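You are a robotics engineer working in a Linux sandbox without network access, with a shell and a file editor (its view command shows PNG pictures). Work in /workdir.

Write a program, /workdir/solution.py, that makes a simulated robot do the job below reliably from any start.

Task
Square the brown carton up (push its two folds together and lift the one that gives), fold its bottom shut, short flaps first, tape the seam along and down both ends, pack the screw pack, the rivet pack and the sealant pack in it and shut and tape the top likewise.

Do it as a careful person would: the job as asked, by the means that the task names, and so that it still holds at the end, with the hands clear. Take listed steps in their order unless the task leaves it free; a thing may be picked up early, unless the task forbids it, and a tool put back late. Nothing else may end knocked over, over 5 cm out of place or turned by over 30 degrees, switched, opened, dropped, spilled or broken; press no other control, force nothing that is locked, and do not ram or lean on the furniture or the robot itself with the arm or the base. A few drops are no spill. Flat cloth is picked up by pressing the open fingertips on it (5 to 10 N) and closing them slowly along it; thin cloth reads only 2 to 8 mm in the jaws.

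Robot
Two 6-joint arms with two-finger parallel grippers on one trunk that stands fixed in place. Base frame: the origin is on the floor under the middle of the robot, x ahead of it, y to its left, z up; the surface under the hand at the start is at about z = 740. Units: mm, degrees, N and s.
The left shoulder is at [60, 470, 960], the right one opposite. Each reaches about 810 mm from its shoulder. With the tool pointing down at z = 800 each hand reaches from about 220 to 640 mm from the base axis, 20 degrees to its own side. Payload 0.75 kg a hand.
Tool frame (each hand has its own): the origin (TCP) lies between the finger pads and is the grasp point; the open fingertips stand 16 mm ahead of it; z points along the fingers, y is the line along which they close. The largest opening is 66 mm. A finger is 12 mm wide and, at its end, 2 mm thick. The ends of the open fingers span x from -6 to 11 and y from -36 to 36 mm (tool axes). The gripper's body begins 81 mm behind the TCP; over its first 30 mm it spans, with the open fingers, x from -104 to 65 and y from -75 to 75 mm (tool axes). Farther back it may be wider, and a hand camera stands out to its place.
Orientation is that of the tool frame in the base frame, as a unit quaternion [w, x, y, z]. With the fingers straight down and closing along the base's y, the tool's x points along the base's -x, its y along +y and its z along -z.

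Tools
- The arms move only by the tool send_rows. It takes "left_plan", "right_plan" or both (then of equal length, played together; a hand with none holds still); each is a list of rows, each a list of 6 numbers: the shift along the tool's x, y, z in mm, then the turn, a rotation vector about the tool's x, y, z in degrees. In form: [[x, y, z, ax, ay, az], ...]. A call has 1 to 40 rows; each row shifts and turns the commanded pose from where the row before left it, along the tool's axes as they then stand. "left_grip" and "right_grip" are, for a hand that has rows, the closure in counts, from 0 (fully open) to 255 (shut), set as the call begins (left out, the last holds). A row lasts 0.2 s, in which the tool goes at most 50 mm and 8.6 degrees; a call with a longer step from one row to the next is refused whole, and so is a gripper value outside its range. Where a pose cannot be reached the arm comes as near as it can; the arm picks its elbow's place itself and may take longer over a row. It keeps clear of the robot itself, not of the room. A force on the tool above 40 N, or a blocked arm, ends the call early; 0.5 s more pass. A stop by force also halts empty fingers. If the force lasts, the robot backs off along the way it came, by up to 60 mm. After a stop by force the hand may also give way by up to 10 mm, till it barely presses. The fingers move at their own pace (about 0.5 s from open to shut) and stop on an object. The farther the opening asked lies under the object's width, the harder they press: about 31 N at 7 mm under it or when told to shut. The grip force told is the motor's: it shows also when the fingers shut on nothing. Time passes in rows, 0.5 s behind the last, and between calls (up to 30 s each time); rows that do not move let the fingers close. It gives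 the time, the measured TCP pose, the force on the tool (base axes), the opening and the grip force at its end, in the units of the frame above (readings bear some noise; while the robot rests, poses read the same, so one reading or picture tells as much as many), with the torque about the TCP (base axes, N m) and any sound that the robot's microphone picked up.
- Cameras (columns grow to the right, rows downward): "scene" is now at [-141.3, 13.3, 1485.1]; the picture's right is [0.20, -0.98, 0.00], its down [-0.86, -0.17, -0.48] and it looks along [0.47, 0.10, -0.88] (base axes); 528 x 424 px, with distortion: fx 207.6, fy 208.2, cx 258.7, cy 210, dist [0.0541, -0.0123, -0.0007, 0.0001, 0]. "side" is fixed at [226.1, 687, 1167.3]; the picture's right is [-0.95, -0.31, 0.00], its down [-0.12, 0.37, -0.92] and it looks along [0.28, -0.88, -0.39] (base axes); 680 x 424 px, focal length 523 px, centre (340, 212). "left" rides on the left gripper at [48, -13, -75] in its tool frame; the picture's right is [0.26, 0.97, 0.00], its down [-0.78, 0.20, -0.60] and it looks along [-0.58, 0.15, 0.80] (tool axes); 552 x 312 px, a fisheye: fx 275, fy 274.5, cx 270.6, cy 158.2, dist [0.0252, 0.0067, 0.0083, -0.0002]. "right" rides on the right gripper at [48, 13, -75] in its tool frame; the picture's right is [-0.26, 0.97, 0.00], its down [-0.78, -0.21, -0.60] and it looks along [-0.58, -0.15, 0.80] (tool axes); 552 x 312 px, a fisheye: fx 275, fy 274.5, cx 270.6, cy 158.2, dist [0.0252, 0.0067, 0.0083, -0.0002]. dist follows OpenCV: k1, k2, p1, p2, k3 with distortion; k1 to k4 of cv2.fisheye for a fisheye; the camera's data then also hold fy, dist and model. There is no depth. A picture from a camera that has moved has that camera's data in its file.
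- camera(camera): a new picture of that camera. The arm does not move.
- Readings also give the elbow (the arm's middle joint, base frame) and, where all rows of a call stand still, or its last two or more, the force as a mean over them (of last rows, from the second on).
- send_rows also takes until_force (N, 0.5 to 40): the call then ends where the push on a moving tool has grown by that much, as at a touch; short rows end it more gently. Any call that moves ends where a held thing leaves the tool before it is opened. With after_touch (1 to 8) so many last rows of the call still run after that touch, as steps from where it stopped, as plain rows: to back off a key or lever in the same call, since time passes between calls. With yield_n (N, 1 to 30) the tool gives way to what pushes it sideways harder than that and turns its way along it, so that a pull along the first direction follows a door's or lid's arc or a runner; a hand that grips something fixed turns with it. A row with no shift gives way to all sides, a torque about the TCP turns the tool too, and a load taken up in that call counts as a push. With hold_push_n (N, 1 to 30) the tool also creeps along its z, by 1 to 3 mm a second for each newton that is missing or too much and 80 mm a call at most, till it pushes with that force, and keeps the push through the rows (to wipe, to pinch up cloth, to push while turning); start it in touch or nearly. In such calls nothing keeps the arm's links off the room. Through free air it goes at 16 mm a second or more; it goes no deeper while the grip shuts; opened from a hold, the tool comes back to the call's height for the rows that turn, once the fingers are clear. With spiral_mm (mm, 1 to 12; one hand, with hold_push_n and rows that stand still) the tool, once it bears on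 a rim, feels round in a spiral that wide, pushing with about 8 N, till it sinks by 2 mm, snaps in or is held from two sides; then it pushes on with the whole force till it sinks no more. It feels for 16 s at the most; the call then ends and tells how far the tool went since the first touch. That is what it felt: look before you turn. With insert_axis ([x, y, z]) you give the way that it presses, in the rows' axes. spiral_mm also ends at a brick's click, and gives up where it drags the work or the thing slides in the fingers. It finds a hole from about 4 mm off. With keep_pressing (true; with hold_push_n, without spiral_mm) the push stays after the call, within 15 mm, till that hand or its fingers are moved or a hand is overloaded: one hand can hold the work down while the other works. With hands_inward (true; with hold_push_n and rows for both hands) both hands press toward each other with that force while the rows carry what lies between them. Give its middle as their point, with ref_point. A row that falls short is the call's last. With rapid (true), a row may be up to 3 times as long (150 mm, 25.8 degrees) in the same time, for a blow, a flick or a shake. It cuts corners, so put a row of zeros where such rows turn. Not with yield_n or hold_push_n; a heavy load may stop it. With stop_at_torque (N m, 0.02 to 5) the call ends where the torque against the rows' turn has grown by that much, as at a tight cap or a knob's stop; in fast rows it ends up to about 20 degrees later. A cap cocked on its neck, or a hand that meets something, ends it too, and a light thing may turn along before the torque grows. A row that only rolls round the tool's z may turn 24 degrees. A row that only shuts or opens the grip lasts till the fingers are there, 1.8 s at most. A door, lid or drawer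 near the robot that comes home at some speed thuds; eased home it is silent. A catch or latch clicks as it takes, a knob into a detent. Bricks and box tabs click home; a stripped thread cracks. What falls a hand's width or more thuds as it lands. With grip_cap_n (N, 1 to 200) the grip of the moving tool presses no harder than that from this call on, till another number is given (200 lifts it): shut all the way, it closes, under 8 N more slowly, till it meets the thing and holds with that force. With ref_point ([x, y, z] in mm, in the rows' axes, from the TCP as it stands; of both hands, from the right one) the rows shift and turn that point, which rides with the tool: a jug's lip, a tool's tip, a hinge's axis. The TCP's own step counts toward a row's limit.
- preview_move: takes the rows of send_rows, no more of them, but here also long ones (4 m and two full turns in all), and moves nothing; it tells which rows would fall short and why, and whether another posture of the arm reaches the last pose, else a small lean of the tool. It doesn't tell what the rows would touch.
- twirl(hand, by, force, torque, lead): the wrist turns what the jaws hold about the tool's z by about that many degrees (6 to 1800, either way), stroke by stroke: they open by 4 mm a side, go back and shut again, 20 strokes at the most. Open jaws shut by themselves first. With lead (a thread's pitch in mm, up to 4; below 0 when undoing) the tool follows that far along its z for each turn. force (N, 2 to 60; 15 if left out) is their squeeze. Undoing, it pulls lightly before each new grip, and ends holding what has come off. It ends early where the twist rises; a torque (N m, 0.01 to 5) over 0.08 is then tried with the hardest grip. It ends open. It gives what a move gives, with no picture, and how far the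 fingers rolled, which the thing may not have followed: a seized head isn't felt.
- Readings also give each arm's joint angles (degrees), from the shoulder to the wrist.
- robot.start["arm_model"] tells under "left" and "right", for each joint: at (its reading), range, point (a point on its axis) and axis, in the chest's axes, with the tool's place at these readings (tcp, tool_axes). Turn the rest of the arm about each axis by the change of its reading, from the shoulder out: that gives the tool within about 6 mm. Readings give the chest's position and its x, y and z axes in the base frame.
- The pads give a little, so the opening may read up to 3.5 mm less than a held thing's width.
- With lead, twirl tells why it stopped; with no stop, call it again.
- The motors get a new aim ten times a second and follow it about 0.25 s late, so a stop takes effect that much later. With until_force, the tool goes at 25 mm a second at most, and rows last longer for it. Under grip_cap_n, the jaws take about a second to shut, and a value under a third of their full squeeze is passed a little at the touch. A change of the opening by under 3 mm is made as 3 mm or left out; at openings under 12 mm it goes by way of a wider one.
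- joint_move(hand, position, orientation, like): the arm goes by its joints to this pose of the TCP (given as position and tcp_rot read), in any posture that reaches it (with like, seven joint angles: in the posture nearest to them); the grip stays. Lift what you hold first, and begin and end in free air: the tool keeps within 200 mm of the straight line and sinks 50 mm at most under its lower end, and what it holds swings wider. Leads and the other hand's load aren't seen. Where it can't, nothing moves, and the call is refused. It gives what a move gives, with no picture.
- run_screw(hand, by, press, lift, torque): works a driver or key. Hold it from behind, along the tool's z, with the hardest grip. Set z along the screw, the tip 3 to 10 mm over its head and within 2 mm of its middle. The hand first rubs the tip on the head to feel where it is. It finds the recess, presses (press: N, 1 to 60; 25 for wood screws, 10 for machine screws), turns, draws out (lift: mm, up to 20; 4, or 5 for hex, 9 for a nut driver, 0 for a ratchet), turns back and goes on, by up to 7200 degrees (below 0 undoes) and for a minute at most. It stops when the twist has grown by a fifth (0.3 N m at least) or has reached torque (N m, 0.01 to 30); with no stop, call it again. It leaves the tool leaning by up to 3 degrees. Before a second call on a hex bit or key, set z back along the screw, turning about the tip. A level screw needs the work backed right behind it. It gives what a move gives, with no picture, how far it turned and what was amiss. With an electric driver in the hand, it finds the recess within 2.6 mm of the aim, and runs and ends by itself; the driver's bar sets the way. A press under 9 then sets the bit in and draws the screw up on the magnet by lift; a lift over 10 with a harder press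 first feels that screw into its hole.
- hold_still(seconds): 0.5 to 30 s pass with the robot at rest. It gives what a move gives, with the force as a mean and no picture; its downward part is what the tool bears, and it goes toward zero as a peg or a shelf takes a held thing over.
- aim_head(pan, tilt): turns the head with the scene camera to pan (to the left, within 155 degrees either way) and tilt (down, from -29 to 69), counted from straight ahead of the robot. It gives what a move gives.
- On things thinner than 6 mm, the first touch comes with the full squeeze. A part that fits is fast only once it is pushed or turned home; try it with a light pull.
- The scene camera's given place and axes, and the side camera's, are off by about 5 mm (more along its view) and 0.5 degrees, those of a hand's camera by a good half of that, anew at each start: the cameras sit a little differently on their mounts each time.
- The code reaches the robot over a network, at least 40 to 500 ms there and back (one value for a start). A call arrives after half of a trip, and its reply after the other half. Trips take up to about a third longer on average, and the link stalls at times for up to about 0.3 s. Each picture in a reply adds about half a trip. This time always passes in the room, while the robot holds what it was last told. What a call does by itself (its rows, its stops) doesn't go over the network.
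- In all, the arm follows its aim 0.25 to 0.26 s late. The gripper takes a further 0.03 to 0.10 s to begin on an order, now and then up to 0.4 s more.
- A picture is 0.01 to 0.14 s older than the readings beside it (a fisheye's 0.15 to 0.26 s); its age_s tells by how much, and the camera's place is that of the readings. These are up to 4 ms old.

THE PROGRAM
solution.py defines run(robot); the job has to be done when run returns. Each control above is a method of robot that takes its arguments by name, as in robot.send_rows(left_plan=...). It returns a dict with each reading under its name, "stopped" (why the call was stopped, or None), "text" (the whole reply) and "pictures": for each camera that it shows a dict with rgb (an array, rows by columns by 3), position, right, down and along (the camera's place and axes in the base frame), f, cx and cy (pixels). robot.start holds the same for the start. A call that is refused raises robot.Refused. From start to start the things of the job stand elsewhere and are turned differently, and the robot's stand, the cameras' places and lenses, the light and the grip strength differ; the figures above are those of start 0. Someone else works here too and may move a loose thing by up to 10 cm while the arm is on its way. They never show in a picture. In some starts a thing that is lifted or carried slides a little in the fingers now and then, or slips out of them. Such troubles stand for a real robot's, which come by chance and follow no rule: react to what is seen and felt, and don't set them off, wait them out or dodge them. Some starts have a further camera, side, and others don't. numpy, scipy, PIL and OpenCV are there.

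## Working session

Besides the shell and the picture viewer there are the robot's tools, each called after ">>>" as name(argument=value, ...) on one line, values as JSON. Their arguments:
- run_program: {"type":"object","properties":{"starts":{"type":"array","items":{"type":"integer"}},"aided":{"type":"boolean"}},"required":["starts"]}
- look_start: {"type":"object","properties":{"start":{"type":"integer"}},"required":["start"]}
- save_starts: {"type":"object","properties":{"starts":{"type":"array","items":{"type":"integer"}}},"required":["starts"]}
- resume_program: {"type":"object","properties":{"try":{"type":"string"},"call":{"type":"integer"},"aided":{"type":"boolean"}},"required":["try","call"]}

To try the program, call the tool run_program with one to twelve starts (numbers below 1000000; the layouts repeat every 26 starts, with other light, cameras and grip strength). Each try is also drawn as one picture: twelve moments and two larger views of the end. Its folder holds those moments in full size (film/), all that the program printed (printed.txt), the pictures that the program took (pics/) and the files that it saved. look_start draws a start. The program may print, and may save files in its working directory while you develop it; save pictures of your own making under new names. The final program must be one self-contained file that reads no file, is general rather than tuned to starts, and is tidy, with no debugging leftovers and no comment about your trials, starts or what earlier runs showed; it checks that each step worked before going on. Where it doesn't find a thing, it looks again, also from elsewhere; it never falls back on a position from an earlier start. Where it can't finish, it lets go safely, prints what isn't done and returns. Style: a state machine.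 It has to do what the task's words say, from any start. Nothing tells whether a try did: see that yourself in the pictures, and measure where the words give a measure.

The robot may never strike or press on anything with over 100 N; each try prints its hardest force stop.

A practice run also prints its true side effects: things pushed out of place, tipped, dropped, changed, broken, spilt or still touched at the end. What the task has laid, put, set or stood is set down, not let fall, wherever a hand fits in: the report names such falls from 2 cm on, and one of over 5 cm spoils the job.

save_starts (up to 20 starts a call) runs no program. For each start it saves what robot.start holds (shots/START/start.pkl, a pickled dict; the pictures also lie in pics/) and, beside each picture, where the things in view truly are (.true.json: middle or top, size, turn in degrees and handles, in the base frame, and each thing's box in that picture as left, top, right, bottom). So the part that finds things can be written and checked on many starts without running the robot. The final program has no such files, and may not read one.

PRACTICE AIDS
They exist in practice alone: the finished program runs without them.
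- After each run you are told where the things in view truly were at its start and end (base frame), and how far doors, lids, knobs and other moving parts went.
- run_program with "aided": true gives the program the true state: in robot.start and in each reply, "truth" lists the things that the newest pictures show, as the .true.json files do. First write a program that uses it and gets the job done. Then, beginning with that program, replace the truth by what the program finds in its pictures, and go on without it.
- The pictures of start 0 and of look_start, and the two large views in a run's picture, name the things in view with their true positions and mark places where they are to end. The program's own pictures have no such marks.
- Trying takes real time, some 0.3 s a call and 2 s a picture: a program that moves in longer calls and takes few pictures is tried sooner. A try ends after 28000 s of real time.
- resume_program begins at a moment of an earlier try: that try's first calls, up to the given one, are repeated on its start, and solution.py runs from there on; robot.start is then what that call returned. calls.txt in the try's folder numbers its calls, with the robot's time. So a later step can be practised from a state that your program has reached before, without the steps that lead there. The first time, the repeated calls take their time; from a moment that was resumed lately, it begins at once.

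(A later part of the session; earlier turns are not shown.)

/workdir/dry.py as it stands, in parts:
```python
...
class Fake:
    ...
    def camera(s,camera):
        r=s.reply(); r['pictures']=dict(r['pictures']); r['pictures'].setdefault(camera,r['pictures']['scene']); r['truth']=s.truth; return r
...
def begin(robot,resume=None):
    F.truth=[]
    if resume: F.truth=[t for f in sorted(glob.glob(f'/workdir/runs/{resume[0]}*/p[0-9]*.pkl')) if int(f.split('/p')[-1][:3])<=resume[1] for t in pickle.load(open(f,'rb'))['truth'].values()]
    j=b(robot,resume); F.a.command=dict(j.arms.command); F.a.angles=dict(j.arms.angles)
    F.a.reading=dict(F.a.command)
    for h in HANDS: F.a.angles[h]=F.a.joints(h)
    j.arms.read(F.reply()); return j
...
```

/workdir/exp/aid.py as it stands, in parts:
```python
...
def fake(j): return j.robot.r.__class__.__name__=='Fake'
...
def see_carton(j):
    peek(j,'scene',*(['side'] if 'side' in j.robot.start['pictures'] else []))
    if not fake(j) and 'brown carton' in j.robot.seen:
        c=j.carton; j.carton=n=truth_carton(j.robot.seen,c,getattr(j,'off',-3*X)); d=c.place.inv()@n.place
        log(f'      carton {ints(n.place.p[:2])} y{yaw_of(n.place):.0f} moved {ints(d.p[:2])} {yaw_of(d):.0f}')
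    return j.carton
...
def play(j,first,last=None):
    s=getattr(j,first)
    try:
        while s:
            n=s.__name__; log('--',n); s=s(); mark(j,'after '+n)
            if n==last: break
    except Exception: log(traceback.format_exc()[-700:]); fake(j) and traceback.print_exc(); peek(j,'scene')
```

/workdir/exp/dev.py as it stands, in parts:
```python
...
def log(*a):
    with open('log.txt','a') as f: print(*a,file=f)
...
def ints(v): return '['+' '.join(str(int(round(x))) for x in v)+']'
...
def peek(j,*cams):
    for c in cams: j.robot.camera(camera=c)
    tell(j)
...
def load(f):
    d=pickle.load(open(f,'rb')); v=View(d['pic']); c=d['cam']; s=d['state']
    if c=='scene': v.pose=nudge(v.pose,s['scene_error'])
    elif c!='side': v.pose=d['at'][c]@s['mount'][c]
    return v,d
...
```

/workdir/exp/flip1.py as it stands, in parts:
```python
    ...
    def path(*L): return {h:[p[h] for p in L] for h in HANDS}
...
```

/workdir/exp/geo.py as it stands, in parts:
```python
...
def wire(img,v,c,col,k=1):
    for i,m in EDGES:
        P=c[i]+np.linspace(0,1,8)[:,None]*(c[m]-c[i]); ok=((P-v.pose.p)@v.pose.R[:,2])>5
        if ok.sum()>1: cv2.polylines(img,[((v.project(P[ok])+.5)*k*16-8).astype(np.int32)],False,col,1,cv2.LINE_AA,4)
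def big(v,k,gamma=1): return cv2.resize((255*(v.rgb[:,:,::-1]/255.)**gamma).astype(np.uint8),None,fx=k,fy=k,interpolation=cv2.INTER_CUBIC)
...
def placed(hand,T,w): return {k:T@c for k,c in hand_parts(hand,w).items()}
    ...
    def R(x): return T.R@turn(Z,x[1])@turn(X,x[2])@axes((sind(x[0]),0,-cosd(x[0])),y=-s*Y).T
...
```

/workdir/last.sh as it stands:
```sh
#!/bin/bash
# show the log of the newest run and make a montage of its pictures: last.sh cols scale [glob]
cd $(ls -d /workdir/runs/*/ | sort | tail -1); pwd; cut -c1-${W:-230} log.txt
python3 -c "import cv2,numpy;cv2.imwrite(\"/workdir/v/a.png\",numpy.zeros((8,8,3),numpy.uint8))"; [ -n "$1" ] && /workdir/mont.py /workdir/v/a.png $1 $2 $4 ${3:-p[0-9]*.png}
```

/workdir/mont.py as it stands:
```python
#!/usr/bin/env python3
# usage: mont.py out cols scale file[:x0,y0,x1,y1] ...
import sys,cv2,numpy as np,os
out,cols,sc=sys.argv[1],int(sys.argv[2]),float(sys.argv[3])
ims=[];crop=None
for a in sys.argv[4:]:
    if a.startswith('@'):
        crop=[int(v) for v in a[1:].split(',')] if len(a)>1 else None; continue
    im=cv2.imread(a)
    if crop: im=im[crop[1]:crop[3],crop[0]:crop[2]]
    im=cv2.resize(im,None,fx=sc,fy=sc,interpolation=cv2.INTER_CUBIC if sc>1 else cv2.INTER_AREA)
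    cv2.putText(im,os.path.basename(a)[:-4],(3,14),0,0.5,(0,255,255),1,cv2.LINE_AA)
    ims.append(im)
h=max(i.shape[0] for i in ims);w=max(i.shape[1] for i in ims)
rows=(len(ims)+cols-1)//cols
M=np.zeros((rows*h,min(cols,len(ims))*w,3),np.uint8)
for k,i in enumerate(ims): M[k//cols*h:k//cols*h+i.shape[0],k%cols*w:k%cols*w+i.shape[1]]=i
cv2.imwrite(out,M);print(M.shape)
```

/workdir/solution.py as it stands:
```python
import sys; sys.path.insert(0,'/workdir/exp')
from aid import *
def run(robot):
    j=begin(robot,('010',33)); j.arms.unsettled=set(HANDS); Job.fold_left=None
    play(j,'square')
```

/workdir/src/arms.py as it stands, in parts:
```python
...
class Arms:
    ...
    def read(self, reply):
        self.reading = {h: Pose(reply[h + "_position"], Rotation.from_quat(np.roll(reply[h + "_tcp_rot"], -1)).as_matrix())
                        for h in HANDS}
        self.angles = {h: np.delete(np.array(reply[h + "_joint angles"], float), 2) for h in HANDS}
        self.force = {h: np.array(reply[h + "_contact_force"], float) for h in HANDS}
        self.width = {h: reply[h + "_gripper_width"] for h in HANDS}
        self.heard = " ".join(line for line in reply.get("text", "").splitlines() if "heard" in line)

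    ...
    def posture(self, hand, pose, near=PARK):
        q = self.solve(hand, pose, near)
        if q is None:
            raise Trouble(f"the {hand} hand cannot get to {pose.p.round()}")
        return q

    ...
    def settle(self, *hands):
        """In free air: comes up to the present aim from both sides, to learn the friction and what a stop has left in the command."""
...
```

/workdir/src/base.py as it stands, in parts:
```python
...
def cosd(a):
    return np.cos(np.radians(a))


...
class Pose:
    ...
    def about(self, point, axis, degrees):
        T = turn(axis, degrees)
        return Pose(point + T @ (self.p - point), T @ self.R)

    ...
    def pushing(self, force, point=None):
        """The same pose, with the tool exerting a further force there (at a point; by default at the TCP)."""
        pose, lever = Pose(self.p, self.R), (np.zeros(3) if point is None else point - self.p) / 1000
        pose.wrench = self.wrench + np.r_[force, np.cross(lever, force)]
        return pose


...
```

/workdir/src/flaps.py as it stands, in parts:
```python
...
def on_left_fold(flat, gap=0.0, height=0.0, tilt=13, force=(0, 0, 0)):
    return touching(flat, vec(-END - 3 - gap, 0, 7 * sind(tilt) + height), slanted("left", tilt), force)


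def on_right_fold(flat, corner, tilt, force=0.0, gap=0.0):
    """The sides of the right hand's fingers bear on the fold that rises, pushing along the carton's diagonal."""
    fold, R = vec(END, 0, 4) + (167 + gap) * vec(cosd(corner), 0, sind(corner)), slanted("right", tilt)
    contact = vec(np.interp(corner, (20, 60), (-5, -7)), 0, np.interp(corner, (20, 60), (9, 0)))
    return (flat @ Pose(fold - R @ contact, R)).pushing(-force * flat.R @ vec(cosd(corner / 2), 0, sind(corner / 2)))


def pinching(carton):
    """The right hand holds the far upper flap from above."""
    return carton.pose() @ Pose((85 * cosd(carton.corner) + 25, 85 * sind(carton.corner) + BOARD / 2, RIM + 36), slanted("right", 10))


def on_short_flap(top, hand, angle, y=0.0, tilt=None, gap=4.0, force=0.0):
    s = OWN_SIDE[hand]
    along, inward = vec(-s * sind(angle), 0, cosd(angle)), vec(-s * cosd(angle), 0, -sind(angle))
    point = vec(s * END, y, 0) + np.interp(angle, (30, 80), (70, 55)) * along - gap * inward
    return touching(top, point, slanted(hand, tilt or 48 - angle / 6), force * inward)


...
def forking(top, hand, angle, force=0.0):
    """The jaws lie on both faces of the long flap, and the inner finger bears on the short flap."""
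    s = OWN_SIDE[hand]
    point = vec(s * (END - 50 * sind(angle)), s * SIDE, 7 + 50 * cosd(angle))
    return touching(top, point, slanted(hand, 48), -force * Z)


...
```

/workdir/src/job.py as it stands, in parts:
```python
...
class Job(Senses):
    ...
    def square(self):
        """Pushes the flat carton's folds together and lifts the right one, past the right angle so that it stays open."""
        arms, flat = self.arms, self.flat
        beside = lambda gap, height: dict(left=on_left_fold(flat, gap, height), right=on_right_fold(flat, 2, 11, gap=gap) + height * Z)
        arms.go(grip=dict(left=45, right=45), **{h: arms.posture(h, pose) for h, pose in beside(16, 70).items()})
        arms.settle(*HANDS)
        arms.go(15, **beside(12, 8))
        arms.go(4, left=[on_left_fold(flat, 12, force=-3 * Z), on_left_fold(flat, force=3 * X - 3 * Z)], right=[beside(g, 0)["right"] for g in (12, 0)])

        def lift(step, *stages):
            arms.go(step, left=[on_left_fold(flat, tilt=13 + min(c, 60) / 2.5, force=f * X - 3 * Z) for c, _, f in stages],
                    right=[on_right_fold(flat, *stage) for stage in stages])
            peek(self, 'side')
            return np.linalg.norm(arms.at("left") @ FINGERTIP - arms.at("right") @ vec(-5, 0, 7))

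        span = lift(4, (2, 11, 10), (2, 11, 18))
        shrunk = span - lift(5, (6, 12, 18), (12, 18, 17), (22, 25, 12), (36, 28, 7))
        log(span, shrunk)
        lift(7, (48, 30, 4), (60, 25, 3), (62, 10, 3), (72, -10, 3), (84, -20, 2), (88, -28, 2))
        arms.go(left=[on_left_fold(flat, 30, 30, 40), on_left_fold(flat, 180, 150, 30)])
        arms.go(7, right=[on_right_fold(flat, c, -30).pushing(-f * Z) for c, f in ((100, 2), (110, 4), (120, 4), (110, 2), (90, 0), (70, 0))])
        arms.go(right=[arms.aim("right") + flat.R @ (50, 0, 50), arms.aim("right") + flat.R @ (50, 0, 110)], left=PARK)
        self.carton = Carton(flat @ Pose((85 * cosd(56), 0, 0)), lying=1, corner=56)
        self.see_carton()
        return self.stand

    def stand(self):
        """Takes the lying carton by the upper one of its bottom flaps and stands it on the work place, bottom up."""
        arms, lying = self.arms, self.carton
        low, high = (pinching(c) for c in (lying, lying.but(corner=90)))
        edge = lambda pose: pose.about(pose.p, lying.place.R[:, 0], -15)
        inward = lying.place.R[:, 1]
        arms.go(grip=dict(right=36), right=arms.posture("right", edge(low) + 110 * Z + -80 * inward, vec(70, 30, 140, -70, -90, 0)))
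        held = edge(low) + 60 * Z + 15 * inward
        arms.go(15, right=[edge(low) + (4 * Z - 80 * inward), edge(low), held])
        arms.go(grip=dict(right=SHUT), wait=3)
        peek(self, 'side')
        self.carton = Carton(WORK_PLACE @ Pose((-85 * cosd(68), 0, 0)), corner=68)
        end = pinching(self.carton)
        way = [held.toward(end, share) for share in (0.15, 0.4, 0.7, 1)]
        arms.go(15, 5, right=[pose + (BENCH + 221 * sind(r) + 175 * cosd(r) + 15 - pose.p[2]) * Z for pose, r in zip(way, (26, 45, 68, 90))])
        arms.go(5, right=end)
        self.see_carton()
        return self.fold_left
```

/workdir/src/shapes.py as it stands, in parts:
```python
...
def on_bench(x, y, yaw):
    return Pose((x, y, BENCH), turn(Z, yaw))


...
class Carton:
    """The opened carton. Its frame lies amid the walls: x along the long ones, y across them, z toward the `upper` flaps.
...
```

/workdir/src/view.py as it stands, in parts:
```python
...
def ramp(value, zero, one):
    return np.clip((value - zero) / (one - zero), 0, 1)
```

View /workdir/runs/053_start75/film.png

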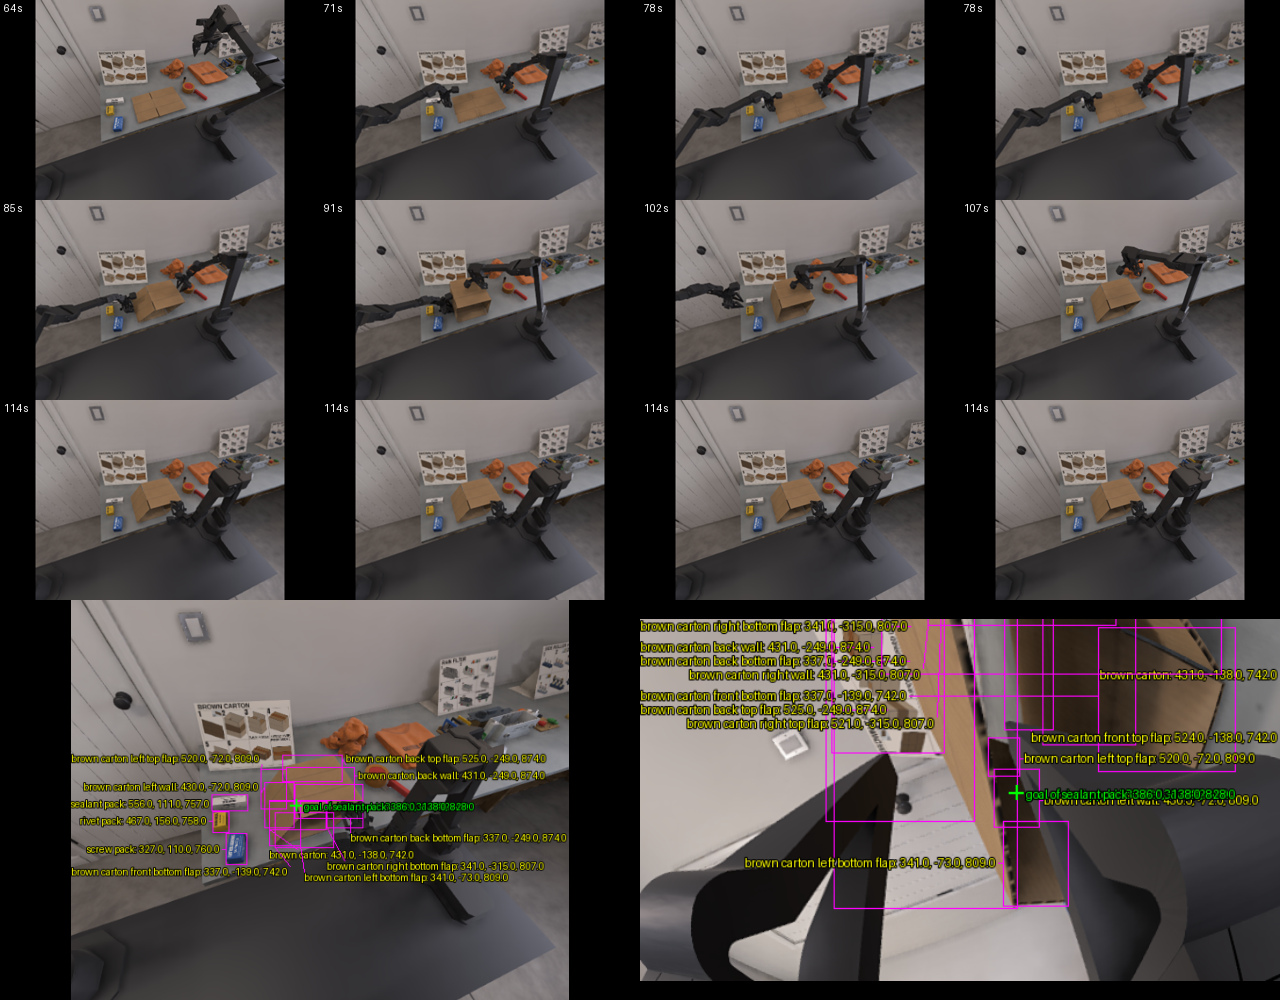

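```bash
cd /workdir && python3 - <<'E'
s=open('src/job.py').read()
s=s.replace("tilt=13 + min(c, 60) / 2.5","tilt=np.interp(c, (10, 80), (13, 50))")
a=s.index('        lift(7, (48'); b=s.index('        self.carton = Carton(flat @')
s=s[:a]+'''        lift(7, (48, 30, 4), (60, 25, 3), (62, 10, 3), (72, -10, 3), (84, -20, 3), (98, -28, 3))
        lift(12, (84, -20, 2), (72, -10, 1), (60, 0, 0))
        arms.go(left=[on_left_fold(flat, 20, 30, 35), on_left_fold(flat, 60, 120, 30), PARK],
                right=[arms.aim("right") + flat.R @ (40, 0, up) for up in (10, 120)])
'''+s[b:]
a=s.index('        low, high ='); b=s.index('        arms.go(grip=dict(right=SHUT)')
s=s[:a]+'''        pinch, inward = pinching(lying), lying.place.R[:, 1]
        pitched = lambda degrees: pinch.about(pinch.p, lying.place.R[:, 0], -degrees)
        before, held = pitched(35) + (10 * Z - 85 * inward), pitched(15) + (50 * Z + 12 * inward)
        arms.go(grip=dict(right=44), right=arms.posture("right", before + 100 * Z, vec(70, 0, 140, -100, 60, 50)))
        arms.go(15, right=[before, pitched(22), held])
'''+s[b:]
open('src/job.py','w').write(s)
E
./dry.py
```

```text
dry ok, time 48
```

>>> resume_program(try="010_start75", call=33, aided=true)

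```text
start 75: the program ran to its end; ended at 92 s after 11 calls; force stops 1, the hardest at 40 N; side effects: parcel right is still touched; parcel left is still touched; parcel back is still touched; picture: runs/054_start75/film.png
truly, at the start (base frame, mm): brown carton middle [426.0, -145.0, 742.0], turned -90.0 degrees; screw pack middle [327.0, 110.0, 760.0], turned -103.0 degrees; brown carton inside top [382.0, -145.0, 828.0], turned -90.0 degrees; rivet pack middle [467.0, 156.0, 758.0], turned -95.0 degrees; sealant pack middle [556.0, 111.0, 757.0], turned -10.0 degrees; brown carton left wall middle [426.0, -110.0, 749.0], turned to 2.0 degrees (shut 90.0, open 0.0); brown carton left bottom flap middle [336.0, -110.0, 749.0], turned to 0.0 degrees (shut 90.0, open 0.0); brown carton front bottom flap middle [333.0, -145.0, 742.0], turned to 0.0 degrees (shut 90.0, open 0.0); brown carton back wall middle [427.0, -315.0, 752.0], turned to 178.0 degrees (shut 90.0, open 0.0); brown carton back bottom flap middle [334.0, -315.0, 752.0], turned to 0.0 degrees (shut 90.0, open 0.0); brown carton left top flap middle [516.0, -109.0, 749.0], turned to 0.0 degrees (shut 90.0, open 0.0); brown carton front top flap middle [520.0, -144.0, 742.0], turned to 0.0 degrees (shut 90.0, open 0.0); brown carton right bottom flap middle [338.0, -350.0, 745.0], turned to -0.0 degrees (shut 90.0, open 0.0); brown carton right wall middle [428.0, -350.0, 745.0], turned to 2.0 degrees (shut 90.0, open 0.0); brown carton back top flap middle [521.0, -314.0, 752.0], turned to 0.0 degrees (shut 90.0, open 0.0); brown carton right top flap middle [517.0, -349.0, 745.0], turned to -0.0 degrees (shut 90.0, open 0.0)
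truly, at the end (base frame, mm): brown carton middle [429.0, -142.0, 747.0], turned -90.0 degrees; screw pack middle [327.0, 110.0, 760.0], turned -103.0 degrees; brown carton inside top [385.0, -145.0, 834.0], turned -90.0 degrees; rivet pack middle [467.0, 156.0, 758.0], turned -95.0 degrees; sealant pack middle [556.0, 111.0, 757.0], turned -10.0 degrees; brown carton left wall middle [429.0, -19.0, 839.0], turned to 92.7 degrees (shut 90.0, open 0.0); brown carton right wall middle [430.0, -263.0, 829.0], turned to 92.7 degrees (shut 90.0, open 0.0); brown carton left top flap middle [519.0, -19.0, 839.0], turned to -0.0 degrees (shut 90.0, open 0.0); brown carton left bottom flap middle [339.0, -20.0, 839.0], turned to 0.0 degrees (shut 90.0, open 0.0); brown carton back wall middle [429.0, -141.0, 921.0], turned to 87.3 degrees (shut 90.0, open 0.0); brown carton right bottom flap middle [340.0, -263.0, 828.0], turned to 0.1 degrees (shut 90.0, open 0.0); brown carton right top flap middle [520.0, -262.0, 828.0], turned to 0.2 degrees (shut 90.0, open 0.0); brown carton back bottom flap middle [336.0, -141.0, 921.0], turned to 0.0 degrees (shut 90.0, open 0.0); brown carton back top flap middle [523.0, -140.0, 921.0], turned to 0.0 degrees (shut 90.0, open 0.0); brown carton front top flap middle [523.0, -141.0, 747.0], turned to 0.3 degrees (shut 90.0, open 0.0); brown carton front bottom flap middle [336.0, -142.0, 747.0], turned to 0.5 degrees (shut 90.0, open 0.0)
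truly, parts that move: brown carton left wall turns from 90 (shut) to 0 (open) degrees: 2 at the start, 2 to 92.8 on the way, 92.7 at the end; brown carton left bottom flap turns from 90 (shut) to 0 (open) degrees: 0 at the start, 0 to 0 on the way, 0 at the end; brown carton front bottom flap turns from 90 (shut) to 0 (open) degrees: 0 at the start, 0 to 0.5 on the way, 0.5 at the end; brown carton back wall turns from 90 (shut) to 0 (open) degrees: 178 at the start, 87.2 to 178 on the way, 87.3 at the end; brown carton back bottom flap turns from 90 (shut) to 0 (open) degrees: 0 at the start, 0 to 0 on the way, 0 at the end; brown carton left top flap turns from 90 (shut) to 0 (open) degrees: 0 at the start, 0 to 0 on the way, -0 at the end; brown carton front top flap turns from 90 (shut) to 0 (open) degrees: 0 at the start, 0 to 0.3 on the way, 0.3 at the end; brown carton right bottom flap turns from 90 (shut) to 0 (open) degrees: -0 at the start, -0 to 0.1 on the way, 0.1 at the end
```

```bash
cd /workdir && ./last.sh 3 0.55 "p*side.png" | sed 's/\[gun[^]]*\]//' | tail -n +7
```

```text
#38 t78 L[424 -21 757] e[1 -1 -1] a0 F[-8 11 6] w45 R[422 -451 757] e[-2 -10 -1] a1 F[-4 -6 13] w43
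#39 t80 L[417 -26 757] e[-5 -6 0] a0 F[-6 21 1] w45 R[422 -450 757] e[-2 -10 -1] a1 F[-6 -22 13] w44
   truth@40: [carton 429 -153 742 y-90 t0] 
#41 t85 L[424 -14 758] e[1 2 -1] a1 F[7 1 -1] w45 R[424 -415 845] e[0 -6 1] a1 F[-2 -10 0] w45
   truth@42: [carton 427 -144 743 y-90 t1] lw=35 rw=35
417.5500646025929 15.792645389677602
#43 t92 L[426 -7 760] e[0 0 0] a0 F[0 0 -1] w45 R[426 -269 920] e[0 0 0] a0 F[2 3 5] w45 stopped in row 29 (right hand): passed its limit at 40 N 
84, -20, 3), (98, -28, 3))
    ~~~~^^^^^^^^^^^^^^^^^^^^^^^^^^^^^^^^^^^^^^^^^^^^^^^^^^^^^^^^^^^^^^^^^^^^^^^^^^^^^^^^^^^^
  File "/workdir/src/job.py", line 19, in lift
    arms.go(step, left=[on_left_fold(flat, tilt=np.interp(c, (10, 80), (13, 50)), force=f * X - 3 * Z) for c, _, f in stages],
    ~~~~~~~^^^^^^^^^^^^^^^^^^^^^^^^^^^^^^^^^^^^^^^^^^^^^^^^^^^^^^^^^^^^^^^^^^^^^^^^^^^^^^^^^^^^^^^^^^^^^^^^^^^^^^^^^^^^^^^^^^^
            right=[on_right_fold(flat, *stage) for stage in stages])
            ^^^^^^^^^^^^^^^^^^^^^^^^^^^^^^^^^^^^^^^^^^^^^^^^^^^^^^^^
  File "/workdir/src/arms.py", line 134, in go
    raise Trouble("an arm was stopped on its way")
dev.Trouble: an arm was stopped on its way

   truth@44: [carton 429 -142 747 y-90 t2] lw=93 rw=93
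(233, 748, 3)
```

```bash
cd /workdir && python3 - <<'E'
import sys; sys.path.insert(0,'exp')
from geo import *
ims=[]
for f,k,crop in (('runs/053_start75/p044_side.pkl',3,(150,450,130,400)),('runs/054_start75/p044_scene.pkl',6,(140,290,110,245))):
    v,d=load(f); im=big(v,k,0.7)
    if 'scene' in f:
        for h in HANDS:
            for c in placed(h,d['at'][h],d['w'][h]).values(): wire(im,v,c,(0,255,0),k)
    ims.append(im[crop[2]*k:crop[3]*k,crop[0]*k:crop[1]*k])
cv2.imwrite('v/a.png',cv2.resize(np.hstack(ims),None,fx=.75,fy=.75))
v,d=load('runs/054_start75/p044_scene.pkl')
C=on_bench(426,-142,-90)
for h in HANDS:
    T=C.inv()@d['at'][h]; print(h,T.p,T.R[:,2])
    for n,c in placed(h,T,45).items(): print('  ',n,c[:,0].min().round(),c[:,0].max().round(),c[:,2].min().round(),c[:,2].max().round())
E
```

```text
left [-135.1   -0.1   20.1] [ 0.8  0.  -0.6]
   tip+ -162.0 -122.0 2.0 45.0
   fing+ -207.0 -142.0 21.0 86.0
   tip- -162.0 -121.0 2.0 44.0
   fing- -206.0 -142.0 20.0 85.0
   rail -231.0 -174.0 47.0 109.0
   motor -251.0 -186.0 68.0 135.0
   d405 -191.0 -141.0 140.0 182.0
   arm405 -218.0 -175.0 120.0 172.0
   eye -245.0 -220.0 18.0 47.0
   wrist -315.0 -221.0 88.0 179.0
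right [126.6  -0.3 180. ] [ 0.4  0.  -0.9]
   tip+ 105.0 143.0 164.0 206.0
   fing+ 75.0 134.0 193.0 256.0
   tip- 105.0 142.0 165.0 207.0
   fing- 74.0 133.0 193.0 257.0
   rail 56.0 122.0 236.0 283.0
   motor 37.0 104.0 253.0 311.0
   d405 -25.0 23.0 223.0 272.0
   arm405 -5.0 47.0 252.0 292.0
   eye 125.0 157.0 264.0 291.0
   wrist 13.0 93.0 292.0 386.0
```

View /workdir/v/a.png

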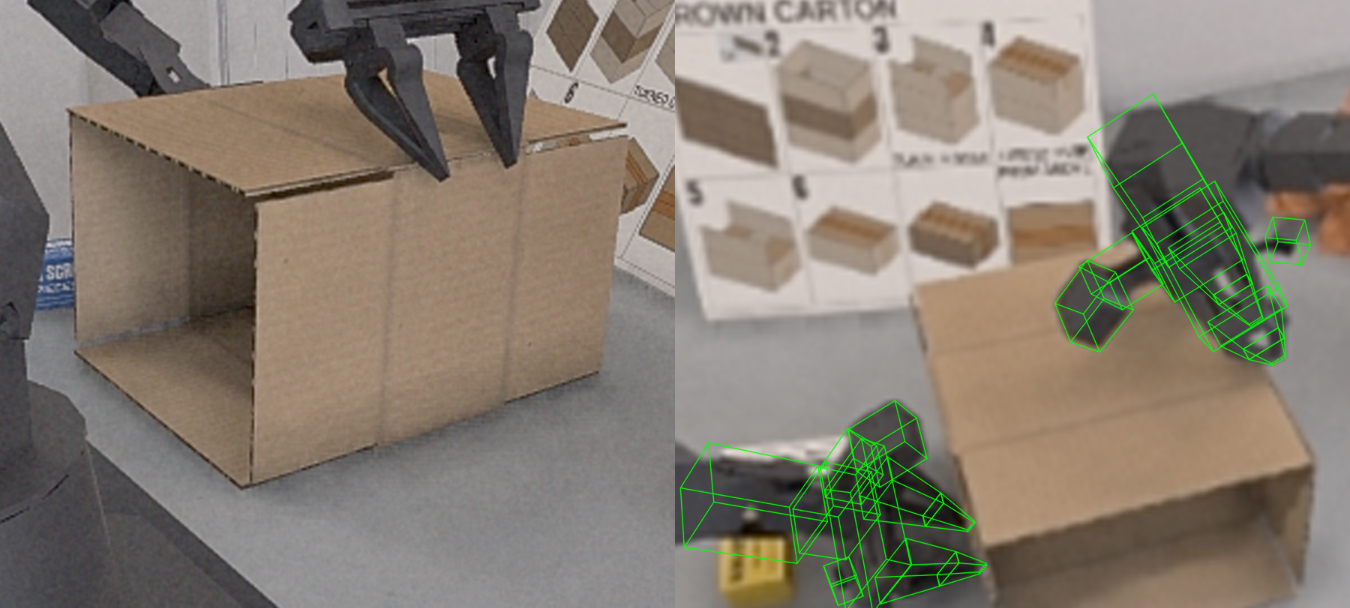

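```bash
cd /workdir && python3 - <<'E'
s=open('src/job.py').read()
s=s.replace('''        lift(7, (48, 30, 4), (60, 25, 3), (62, 10, 3), (72, -10, 3), (84, -20, 3), (98, -28, 3))
        lift(12, (84, -20, 2), (72, -10, 1), (60, 0, 0))''','''        for stage in ((48, 25, 4), (60, 10, 3), (72, -3, 2), (84, -10, 2), (92, -13, 2), (98, -15, 2)): lift(7, stage)
        lift(12, (84, -10, 1), (72, -3, 0), (60, 10, 0))''')
s=s.replace("on_right_fold(flat, 2, 11, gap=gap)","on_right_fold(flat, 3, 11, gap=gap)").replace("(2, 11, 10), (2, 11, 18)","(3, 11, 10), (3, 11, 18)").replace("(6, 12, 18)","(7, 12, 18)")
open('src/job.py','w').write(s)
s=open('src/flaps.py').read()
s=s.replace("(167 + gap)","(np.interp(corner, (20, 80), (168, 175)) + gap)")
open('src/flaps.py','w').write(s)
E
./dry.py
```

```text
dry ok, time 52
```

>>> resume_program(try="010_start75", call=33, aided=true)

```text
start 75: the program ran to its end; ended at 113 s after 29 calls; force stops 0; side effects: none; picture: runs/055_start75/film.png
truly, at the start (base frame, mm): brown carton middle [426.0, -145.0, 742.0], turned -90.0 degrees; screw pack middle [327.0, 110.0, 760.0], turned -103.0 degrees; brown carton inside top [382.0, -145.0, 828.0], turned -90.0 degrees; rivet pack middle [467.0, 156.0, 758.0], turned -95.0 degrees; sealant pack middle [556.0, 111.0, 757.0], turned -10.0 degrees; brown carton left wall middle [426.0, -110.0, 749.0], turned to 2.0 degrees (shut 90.0, open 0.0); brown carton left bottom flap middle [336.0, -110.0, 749.0], turned to 0.0 degrees (shut 90.0, open 0.0); brown carton front bottom flap middle [333.0, -145.0, 742.0], turned to 0.0 degrees (shut 90.0, open 0.0); brown carton back wall middle [427.0, -315.0, 752.0], turned to 178.0 degrees (shut 90.0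, open 0.0); brown carton back bottom flap middle [334.0, -315.0, 752.0], turned to 0.0 degrees (shut 90.0, open 0.0); brown carton left top flap middle [516.0, -109.0, 749.0], turned to 0.0 degrees (shut 90.0, open 0.0); brown carton front top flap middle [520.0, -144.0, 742.0], turned to 0.0 degrees (shut 90.0, open 0.0); brown carton right bottom flap middle [338.0, -350.0, 745.0], turned to -0.0 degrees (shut 90.0, open 0.0); brown carton right wall middle [428.0, -350.0, 745.0], turned to 2.0 degrees (shut 90.0, open 0.0); brown carton back top flap middle [521.0, -314.0, 752.0], turned to 0.0 degrees (shut 90.0, open 0.0); brown carton right top flap middle [517.0, -349.0, 745.0], turned to -0.0 degrees (shut 90.0, open 0.0)
truly, at the end (base frame, mm): brown carton middle [425.0, -143.0, 742.0], turned -89.0 degrees; screw pack middle [327.0, 110.0, 760.0], turned -103.0 degrees; brown carton inside top [381.0, -144.0, 828.0], turned -89.0 degrees; rivet pack middle [467.0, 156.0, 758.0], turned -95.0 degrees; sealant pack middle [556.0, 111.0, 757.0], turned -10.0 degrees; brown carton back bottom flap middle [333.0, -285.0, 840.0], turned to 0.0 degrees (shut 90.0, open 0.0); brown carton right bottom flap middle [337.0, -336.0, 789.0], turned to 0.0 degrees (shut 90.0, open 0.0); brown carton back wall middle [427.0, -284.0, 840.0], turned to 146.2 degrees (shut 90.0, open 0.0); brown carton right wall middle [427.0, -335.0, 789.0], turned to 33.8 degrees (shut 90.0, open 0.0); brown carton front bottom flap middle [331.0, -144.0, 742.0], turned to 0.4 degrees (shut 90.0, open 0.0); brown carton left bottom flap middle [335.0, -94.0, 793.0], turned to 0.0 degrees (shut 90.0, open 0.0); brown carton back top flap middle [521.0, -283.0, 840.0], turned to 0.0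 degrees (shut 90.0, open 0.0); brown carton right top flap middle [517.0, -334.0, 790.0], turned to 0.4 degrees (shut 90.0, open 0.0); brown carton left wall middle [425.0, -93.0, 793.0], turned to 33.8 degrees (shut 90.0, open 0.0); brown carton front top flap middle [519.0, -142.0, 742.0], turned to 0.8 degrees (shut 90.0, open 0.0); red tape gun middle [446.0, -568.0, 769.0], turned 16.0 degrees
truly, parts that move: brown carton left wall turns from 90 (shut) to 0 (open) degrees: 2 at the start, 2 to 99.6 on the way, 33.8 at the end; brown carton left bottom flap turns from 90 (shut) to 0 (open) degrees: 0 at the start, 0 to 0 on the way, 0 at the end; brown carton front bottom flap turns from 90 (shut) to 0 (open) degrees: 0 at the start, 0 to 0.4 on the way, 0.4 at the end; brown carton back wall turns from 90 (shut) to 0 (open) degrees: 178 at the start, 80.4 to 178 on the way, 146.2 at the end; brown carton back bottom flap turns from 90 (shut) to 0 (open) degrees: 0 at the start, 0 to 0 on the way, 0 at the end; brown carton left top flap turns from 90 (shut) to 0 (open) degrees: 0 at the start, -0.4 to 0 on the way, -0.4 at the end; brown carton front top flap turns from 90 (shut) to 0 (open) degrees: 0 at the start, 0 to 0.8 on the way, 0.8 at the end; brown carton right bottom flap turns from 90 (shut) to 0 (open) degrees: -0 at the start, -0 to -0 on the way, 0 at the end
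```

```bash
cd /workdir && ./last.sh 3 0.55 "p*side.png" | sed 's/\[gun[^]]*\]//' | tail -n +7
```

```text
#38 t78 L[426 -17 757] e[4 3 -1] a1 F[-8 13 6] w45 R[422 -441 758] e[-2 0 -2] a0 F[-1 0 2] w45
#39 t80 L[426 -18 757] e[4 2 0] a0 F[-3 21 2] w45 R[422 -441 758] e[-2 0 -3] a0 F[-1 -18 1] w45
   truth@40: [carton 427 -145 742 y-90 t0] 
#41 t85 L[426 -16 758] e[3 0 -1] a1 F[8 0 -1] w45 R[424 -417 847] e[0 -5 1] a0 F[-2 -9 -1] w45
   truth@42: [carton 425 -146 743 y-89 t1] lw=35 rw=35
416.63422039115795 15.201750190898963
#43 t87 L[426 -13 758] e[4 1 -1] a1 F[7 -1 0] w45 R[426 -394 874] e[2 -5 3] a1 F[-1 -7 2] w45
   truth@44: [carton 427 -145 744 y-89 t1] lw=47 rw=47
#45 t89 L[427 -12 758] e[4 1 -1] a1 F[5 -1 0] w45 R[426 -366 896] e[2 -6 4] a1 F[-1 -6 2] w45
   truth@46: [carton 427 -144 744 y-89 t1] lw=58 rw=58
#47 t91 L[426 -10 758] e[4 1 0] a1 F[4 -1 -2] w45 R[426 -335 912] e[2 -7 2] a1 F[-5 -7 6] w45
   truth@48: [carton 427 -144 745 y-89 t2] lw=69 rw=69
#49 t93 L[426 -9 761] e[4 1 3] a1 F[0 4 2] w45 R[426 -294 923] e[2 -2 4] a1 F[-6 -6 10] w46
   truth@50: [carton 427 -144 747 y-89 t3] lw=84 rw=84
#51 t95 L[426 -9 761] e[3 1 3] a0 F[0 3 1] w45 R[425 -268 921] e[2 0 0] a1 F[-4 -5 4] w45
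   truth@52: [carton 426 -144 748 y-89 t3] lw=94 rw=94
#53 t96 L[425 -9 761] e[3 1 3] a1 F[0 3 1] w45 R[425 -252 920] e[2 -3 1] a1 F[-4 -6 7] w45
   truth@54: [carton 426 -144 748 y-89 t3] lw=100 rw=100
#55 t100 L[426 -10 758] e[4 3 -1] a1 F[-2 1 -2] w45 R[424 -362 893] e[0 -2 1] a1 F[5 0 0] w45
   truth@56: [carton 426 -143 744 y-90 t1] lw=59 rw=59
#57 t105 L[367 475 1175] e[-7 5 0] a2 F[4 0 4] w45 R[424 -401 1014] e[0 -1 2] a1 F[1 0 -2] w45
   truth@58: [carton 425 -143 742 y-89 t0] lw=34  rw=34
      carton [423 -214] y-89 moved [21 0] 1
== checkpoint 59 after square
-- stand
#60 t110 R[258 -314 951] e[1 -2 1] a1 F[2 2 0] w45
#61 t112 R[259 -315 859] e[0 0 0] a0 F[0 1 3] w45 right hand out of reach, : row 7 (row 7: the arm would meet the robot's body; short by 10.0 mm and 0.0 degrees)
Traceback (most recent call last):
  File "/workdir/exp/aid.py", line 24, in play
    n=s.__name__; log('--',n); s=s(); mark(j,'after '+n)
                                 ~^^
  File "/workdir/src/job.py", line 42, in stand
    arms.go(15, right=[before, pitched(22), held])
    ~~~~~~~^^^^^^^^^^^^^^^^^^^^^^^^^^^^^^^^^^^^^^^
  File "/workdir/src/arms.py", line 134, in go
    raise Trouble("an arm was stopped on its way")
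dev.Trouble: an arm was stopped on its way

   truth@62: [carton 425 -143 742 y-89 t0] lw=34  rw=34
(699, 1122, 3)
```

```bash
cd /workdir && cat > solution.py <<'E'
import sys; sys.path.insert(0,'/workdir/exp')
from aid import *
def run(robot):
    j=begin(robot,('055',59)); a=j.arms; flat=j.flat; j.robot.quiet=True
    R=lambda c,f=0,gap=0:on_right_fold(flat,c,np.interp(c,(36,48,60,72,84,98,120),(28,25,10,-3,-10,-15,-28)),f,gap)
    L=lambda f=0,gap=0,h=0:on_left_fold(flat,gap,h,50,f*X-3*Z*(h==0))
    def now(s):
        j.robot.camera(camera='scene'); c=40 if fake(j) else j.robot.seen['left wall']['now']; log(s,c,ints(a.force['right'])); return c
    a.go(left=a.posture('left',L(0,25,60)),right=a.posture('right',R(34,0,25)+60*Z)); a.go(15,left=[L(0,15,5),L(0,5)],right=R(34,0,25)); c=34
    for top,hold,back in ((98,0,0),(98,20,0),(98,0,85),(70,0,0),(120,0,0),(120,0,85)):
        a.go(6,left=L(2,4),right=[R(c-4,0,10),R(c)]+[R(x,3) for x in np.linspace(c+5,min(top,98),5)]); now('up')
        if top>100: a.go(8,right=R(98,3,-3)); a.go(left=L(0,130,20)); a.go(6,right=[R(x,3,-3) for x in (106,113,120)]); now('over')
        if hold: j.robot.hold_still(seconds=hold); now('held')
        if back: a.go(8,right=[R(x) for x in np.arange(top,back-1,-6)]); a.go(40,right=R(back)+vec(0,-80,60))
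        else:
            a.go(6,right=[R(x) for x in np.arange(top,74,-6)]); now('at 75')
            for x in (60,45,30): a.go(5,right=[R(x+7),R(x,0,3)]); now(f'at {x}')
        c=now(f'rest {top} {hold} {back}'); a.go(right=R(c-8,0,30))
E
./dry.py
```

```text
dry ok, time 136
```

>>> resume_program(try="055_start75", call=59, aided=true)

```text
start 75: the program ran to its end; ended at 272 s after 76 calls; force stops 0; side effects: none; picture: runs/056_start75/film.png
truly, at the start (base frame, mm): brown carton middle [426.0, -145.0, 742.0], turned -90.0 degrees; screw pack middle [327.0, 110.0, 760.0], turned -103.0 degrees; brown carton inside top [382.0, -145.0, 828.0], turned -90.0 degrees; rivet pack middle [467.0, 156.0, 758.0], turned -95.0 degrees; sealant pack middle [556.0, 111.0, 757.0], turned -10.0 degrees; brown carton left wall middle [426.0, -110.0, 749.0], turned to 2.0 degrees (shut 90.0, open 0.0); brown carton left bottom flap middle [336.0, -110.0, 749.0], turned to 0.0 degrees (shut 90.0, open 0.0); brown carton front bottom flap middle [333.0, -145.0, 742.0], turned to 0.0 degrees (shut 90.0, open 0.0); brown carton back wall middle [427.0, -315.0, 752.0], turned to 178.0 degrees (shut 90.0, open 0.0); brown carton back bottom flap middle [334.0, -315.0, 752.0], turned to 0.0 degrees (shut 90.0, open 0.0); brown carton left top flap middle [516.0, -109.0, 749.0], turned to 0.0 degrees (shut 90.0, open 0.0); brown carton front top flap middle [520.0, -144.0, 742.0], turned to 0.0 degrees (shut 90.0, open 0.0); brown carton right bottom flap middle [338.0, -350.0, 745.0], turned to -0.0 degrees (shut 90.0, open 0.0); brown carton right wall middle [428.0, -350.0, 745.0], turned to 2.0 degrees (shut 90.0, open 0.0); brown carton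 back top flap middle [521.0, -314.0, 752.0], turned to 0.0 degrees (shut 90.0, open 0.0); brown carton right top flap middle [517.0, -349.0, 745.0], turned to -0.0 degrees (shut 90.0, open 0.0)
truly, at the end (base frame, mm): brown carton middle [424.0, -153.0, 742.0], turned -89.0 degrees; screw pack middle [325.0, 129.0, 760.0], turned -86.0 degrees; brown carton inside top [379.0, -154.0, 828.0], turned -89.0 degrees; rivet pack middle [467.0, 156.0, 758.0], turned -95.0 degrees; sealant pack middle [556.0, 111.0, 757.0], turned -10.0 degrees; brown carton right wall middle [426.0, -309.0, 821.0], turned to 66.0 degrees (shut 90.0, open 0.0); brown carton right bottom flap middle [336.0, -310.0, 820.0], turned to 0.0 degrees (shut 90.0, open 0.0); brown carton right top flap middle [516.0, -308.0, 821.0], turned to 0.3 degrees (shut 90.0, open 0.0); brown carton back wall middle [425.0, -222.0, 901.0], turned to 114.0 degrees (shut 90.0, open 0.0); brown carton back bottom flap middle [331.0, -223.0, 901.0], turned to 0.0 degrees (shut 90.0, open 0.0); brown carton back top flap middle [519.0, -221.0, 901.0], turned to 0.0 degrees (shut 90.0, open 0.0); brown carton left wall middle [423.0, -66.0, 822.0], turned to 66.0 degrees (shut 90.0, open 0.0); brown carton left top flap middle [513.0, -64.0, 822.0], turned to -0.4 degrees (shut 90.0, open 0.0); brown carton left bottom flap middle [333.0, -67.0, 822.0], turned to 0.0 degrees (shut 90.0, open 0.0); red tape gun middle [446.0, -568.0, 769.0], turned 16.0 degrees; brown carton front top flap middle [518.0, -152.0, 742.0], turned to 0.7 degrees (shut 90.0, open 0.0)
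truly, parts that move: brown carton left wall turns from 90 (shut) to 0 (open) degrees: 2 at the start, 2 to 124.9 on the way, 66 at the end; brown carton left bottom flap turns from 90 (shut) to 0 (open) degrees: 0 at the start, 0 to 0 on the way, 0 at the end; brown carton front bottom flap turns from 90 (shut) to 0 (open) degrees: 0 at the start, 0 to 0.4 on the way, 0.4 at the end; brown carton back wall turns from 90 (shut) to 0 (open) degrees: 178 at the start, 55.1 to 178 on the way, 114 at the end; brown carton back bottom flap turns from 90 (shut) to 0 (open) degrees: 0 at the start, 0 to 0 on the way, 0 at the end; brown carton left top flap turns from 90 (shut) to 0 (open) degrees: 0 at the start, -0.4 to 0 on the way, -0.4 at the end; brown carton front top flap turns from 90 (shut) to 0 (open) degrees: 0 at the start, 0 to 0.8 on the way, 0.7 at the end; brown carton right bottom flap turns from 90 (shut) to 0 (open) degrees: -0 at the start, -0 to -0 on the way, 0 at the end
```

```bash
cd /workdir && ./last.sh | tr '\n' ';'
```

```text
/workdir/runs/056_start75;up 97.7 [-6 -7 7];at 75 78.1 [6 3 -1];at 60 58.1 [4 1 -1];at 45 43.5 [1 0 2];at 30 35.6 [0 0 2];rest 98 0 0 35.6 [0 0 2];up 97.9 [-4 -6 5];held 98.1 [-4 -6 5];at 75 78.6 [5 3 0];at 60 58.1 [5 2 -1];at 45 44.0 [2 0 2];at 30 40.6 [0 0 3];rest 98 20 0 40.6 [0 0 3];up 98.0 [-4 -6 6];rest 98 0 85 40.1 [4 2 0];up 71.7 [-4 -3 0];at 75 71.7 [-4 -3 0];at 60 59.1 [5 2 -1];at 45 44.4 [1 0 1];at 30 35.0 [1 0 2];rest 70 0 0 35.0 [1 0 2];up 98.1 [-6 -6 7];over 124.9 [-4 -6 3];at 75 79.6 [6 3 1];at 60 61.3 [5 1 1];at 45 48.4 [0 0 2];at 30 48.4 [1 0 1];rest 120 0 0 48.4 [1 0 1];up 97.5 [-5 -7 6];over 124.8 [-4 -4 3];rest 120 0 85 66.6 [5 3 0];
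```

```bash
cd /workdir
python3 - <<'E'
s=open('src/job.py').read()
s=s.replace("on_left_fold(flat, tilt=np.interp(c, (10, 80), (13, 50)), force=f * X - 3 * Z)","on_left_fold(flat, 0, 12 * ramp(c, 50, 84), 13 + 28 * ramp(c, 10, 78), f * X - 3 * ramp(c, 50, 36) * Z)")
a=s.index('        for stage in ((48'); b=s.index('        self.see_carton()\n        return self.stand')
s=s[:a]+'''        lift(7, (48, 25, 4), (60, 10, 3), (72, -3, 3), (84, -10, 3))
        arms.go(25, left=[on_left_fold(flat, 25, 25, 41), on_left_fold(flat, 150, 110, 35)])
        arms.go(7, right=[on_right_fold(flat, c, tilt, 3, -2) for c, tilt in ((96, -15), (108, -21), (121, -28))])
        peek(self, 'side')
        arms.go(9, right=[on_right_fold(flat, c, tilt) for c, tilt in ((108, -21), (96, -15), (85, -10))])
        arms.go(right=[arms.aim("right") + flat.R @ (80, 0, up) for up in (60, 120)], left=PARK)
        self.carton = Carton(flat @ Pose((85 * cosd(62), 0, 0)), lying=1, corner=62)
'''+s[b:]
s=s.replace("pitched(35) + (10 * Z","pitched(40) + (12 * Z").replace("[before, pitched(22), held]","[before, pitched(30) + 15 * Z, held]").replace("cosd(68), 0, 0)), corner=68","cosd(72), 0, 0)), corner=72")
s+='''
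    def crease(self, hand, holder=None, hold=None):
        """Bends a short flap all the way in, so that it no longer stands up, and sets the open jaws astride the long flap."""
        arms, top, angles = self.arms, self.carton.but(corner=90).top(), (0, 15, 30, 45, 60, 80, 104)
        s, skew = OWN_SIDE[hand], 85 * cosd(self.carton.corner)
        top = top @ Pose((-s * skew, 0, 0))
        aside = lambda angle: -s * 22 * ramp(angle, 60, 25)
        before = on_short_flap(top, hand, 0, aside(0), gap=30 + max(skew, 0) * 1.3)
        arms.go(grip={hand: 56}, **{hand: arms.posture(hand, before + 50 * Z)})
        arms.settle(hand)
        arms.go(12, **{hand: [before, on_short_flap(top, hand, 0, aside(0))], holder: hold})
        arms.go(7, **{hand: [on_short_flap(top, hand, a, aside(a), force=3.5 * (a > 0)) for a in angles],
                      holder: [hold.pushing(3 * s * cosd(a) * (a > 0) * top.R[:, 0]) for a in angles]})
        peek(self, 'scene')
        arms.go(15, **{hand: [on_short_flap(top, hand, 75), on_short_flap(top, hand, 50), on_short_flap(top, hand, -10, tilt=55), forking(top, hand, -10) + -10 * Z]})
        arms.go(8, grip={hand: 40}, **{hand: [forking(top, hand, 50), forking(top, hand, 75, 2), forking(top, hand, 96, 4)]})
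        peek(self, 'scene')
        arms.go(grip={hand: SHUT}, wait=3)
        self.see_carton()

    def fold_left(self):
        self.crease("left", "right", self.arms.aim("right").pushing(-4 * Z))
        return self.fold_right

    def fold_right(self):
        arms = self.arms
        pinch = arms.aim("right")
        arms.go(grip=dict(right=30), right=pinch, wait=2)
        arms.go(20, right=[pinch.back(60), pinch.back(80) + 120 * self.carton.place.R[:, 0]])
        self.crease("right", "left", arms.aim("left").pushing(-6 * Z))
        return self.fold_long

    def fold_long(self):
        arms, top = self.arms, self.carton.top()
        grips = {h: arms.aim(h) for h in HANDS}
        bent = lambda h, angle: grips[h].about(top @ (0, OWN_SIDE[h] * SIDE, BOARD), top.R[:, 0], OWN_SIDE[h] * angle)
        arms.go(swing=3, **{h: [bent(h, a).pushing(-4 * Z) for a in (15, 30, 45, 52)] for h in HANDS})
        peek(self, 'scene', 'side')
'''
open('src/job.py','w').write(s)
E
cat > solution.py <<'E'
import sys; sys.path.insert(0,'/workdir/exp')
from aid import *
def run(robot):
    j=begin(robot,('010',33)); j.arms.unsettled=set(HANDS)
    play(j,'square')
E
./dry.py
```

```text
dry ok, time 94Traceback (most recent call last):
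  File "/workdir/exp/aid.py", line 24, in play
    n=s.__name__; log('--',n); s=s(); mark(j,'after '+n)
                                 ~^^
  File "/workdir/src/job.py", line 90, in fold_long
    arms.go(swing=3, **{h: [bent(h, a).pushing(-4 * Z) for a in (15, 30, 45, 52)] for h in HANDS})
    ~~~~~~~^^^^^^^^^^^^^^^^^^^^^^^^^^^^^^^^^^^^^^^^^^^^^^^^^^^^^^^^^^^^^^^^^^^^^^^^^^^^^^^^^^^^^^^
  File "/workdir/src/arms.py", line 133, in go
    if not self.move(*limits, **more):
           ~~~~~~~~~^^^^^^^^^^^^^^^^^
  File "/workdir/exp/dev.py", line 28, in _logged
    P=a.robot; P.ex=[]; ok=_move(a,*p,**k); o=f"#{P.n} t{P.clock:.0f}"
                           ~~~~~^^^^^^^^^^
  File "/workdir/src/arms.py", line 107, in move
    lines, ends = self.plan({h: p if isinstance(p, list) else [p] for h, p in paths.items()}, step, swing, trim or {})
                  ~~~~~~~~~^^^^^^^^^^^^^^^^^^^^^^^^^^^^^^^^^^^^^^^^^^^^^^^^^^^^^^^^^^^^^^^^^^^^^^^^^^^^^^^^^^^^^^^^^^^
  File "/workdir/src/arms.py", line 95, in plan
    for h, rows in self.leg(now, goals, step, swing).items():
                   ~~~~~~~~^^^^^^^^^^^^^^^^^^^^^^^^^
  File "/workdir/src/arms.py", line 77, in leg
    raise Trouble(f"the {h} hand cannot get to {goal.p.round()}")
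dev.Trouble: the right hand cannot get to [ 493. -153.  934.]
```

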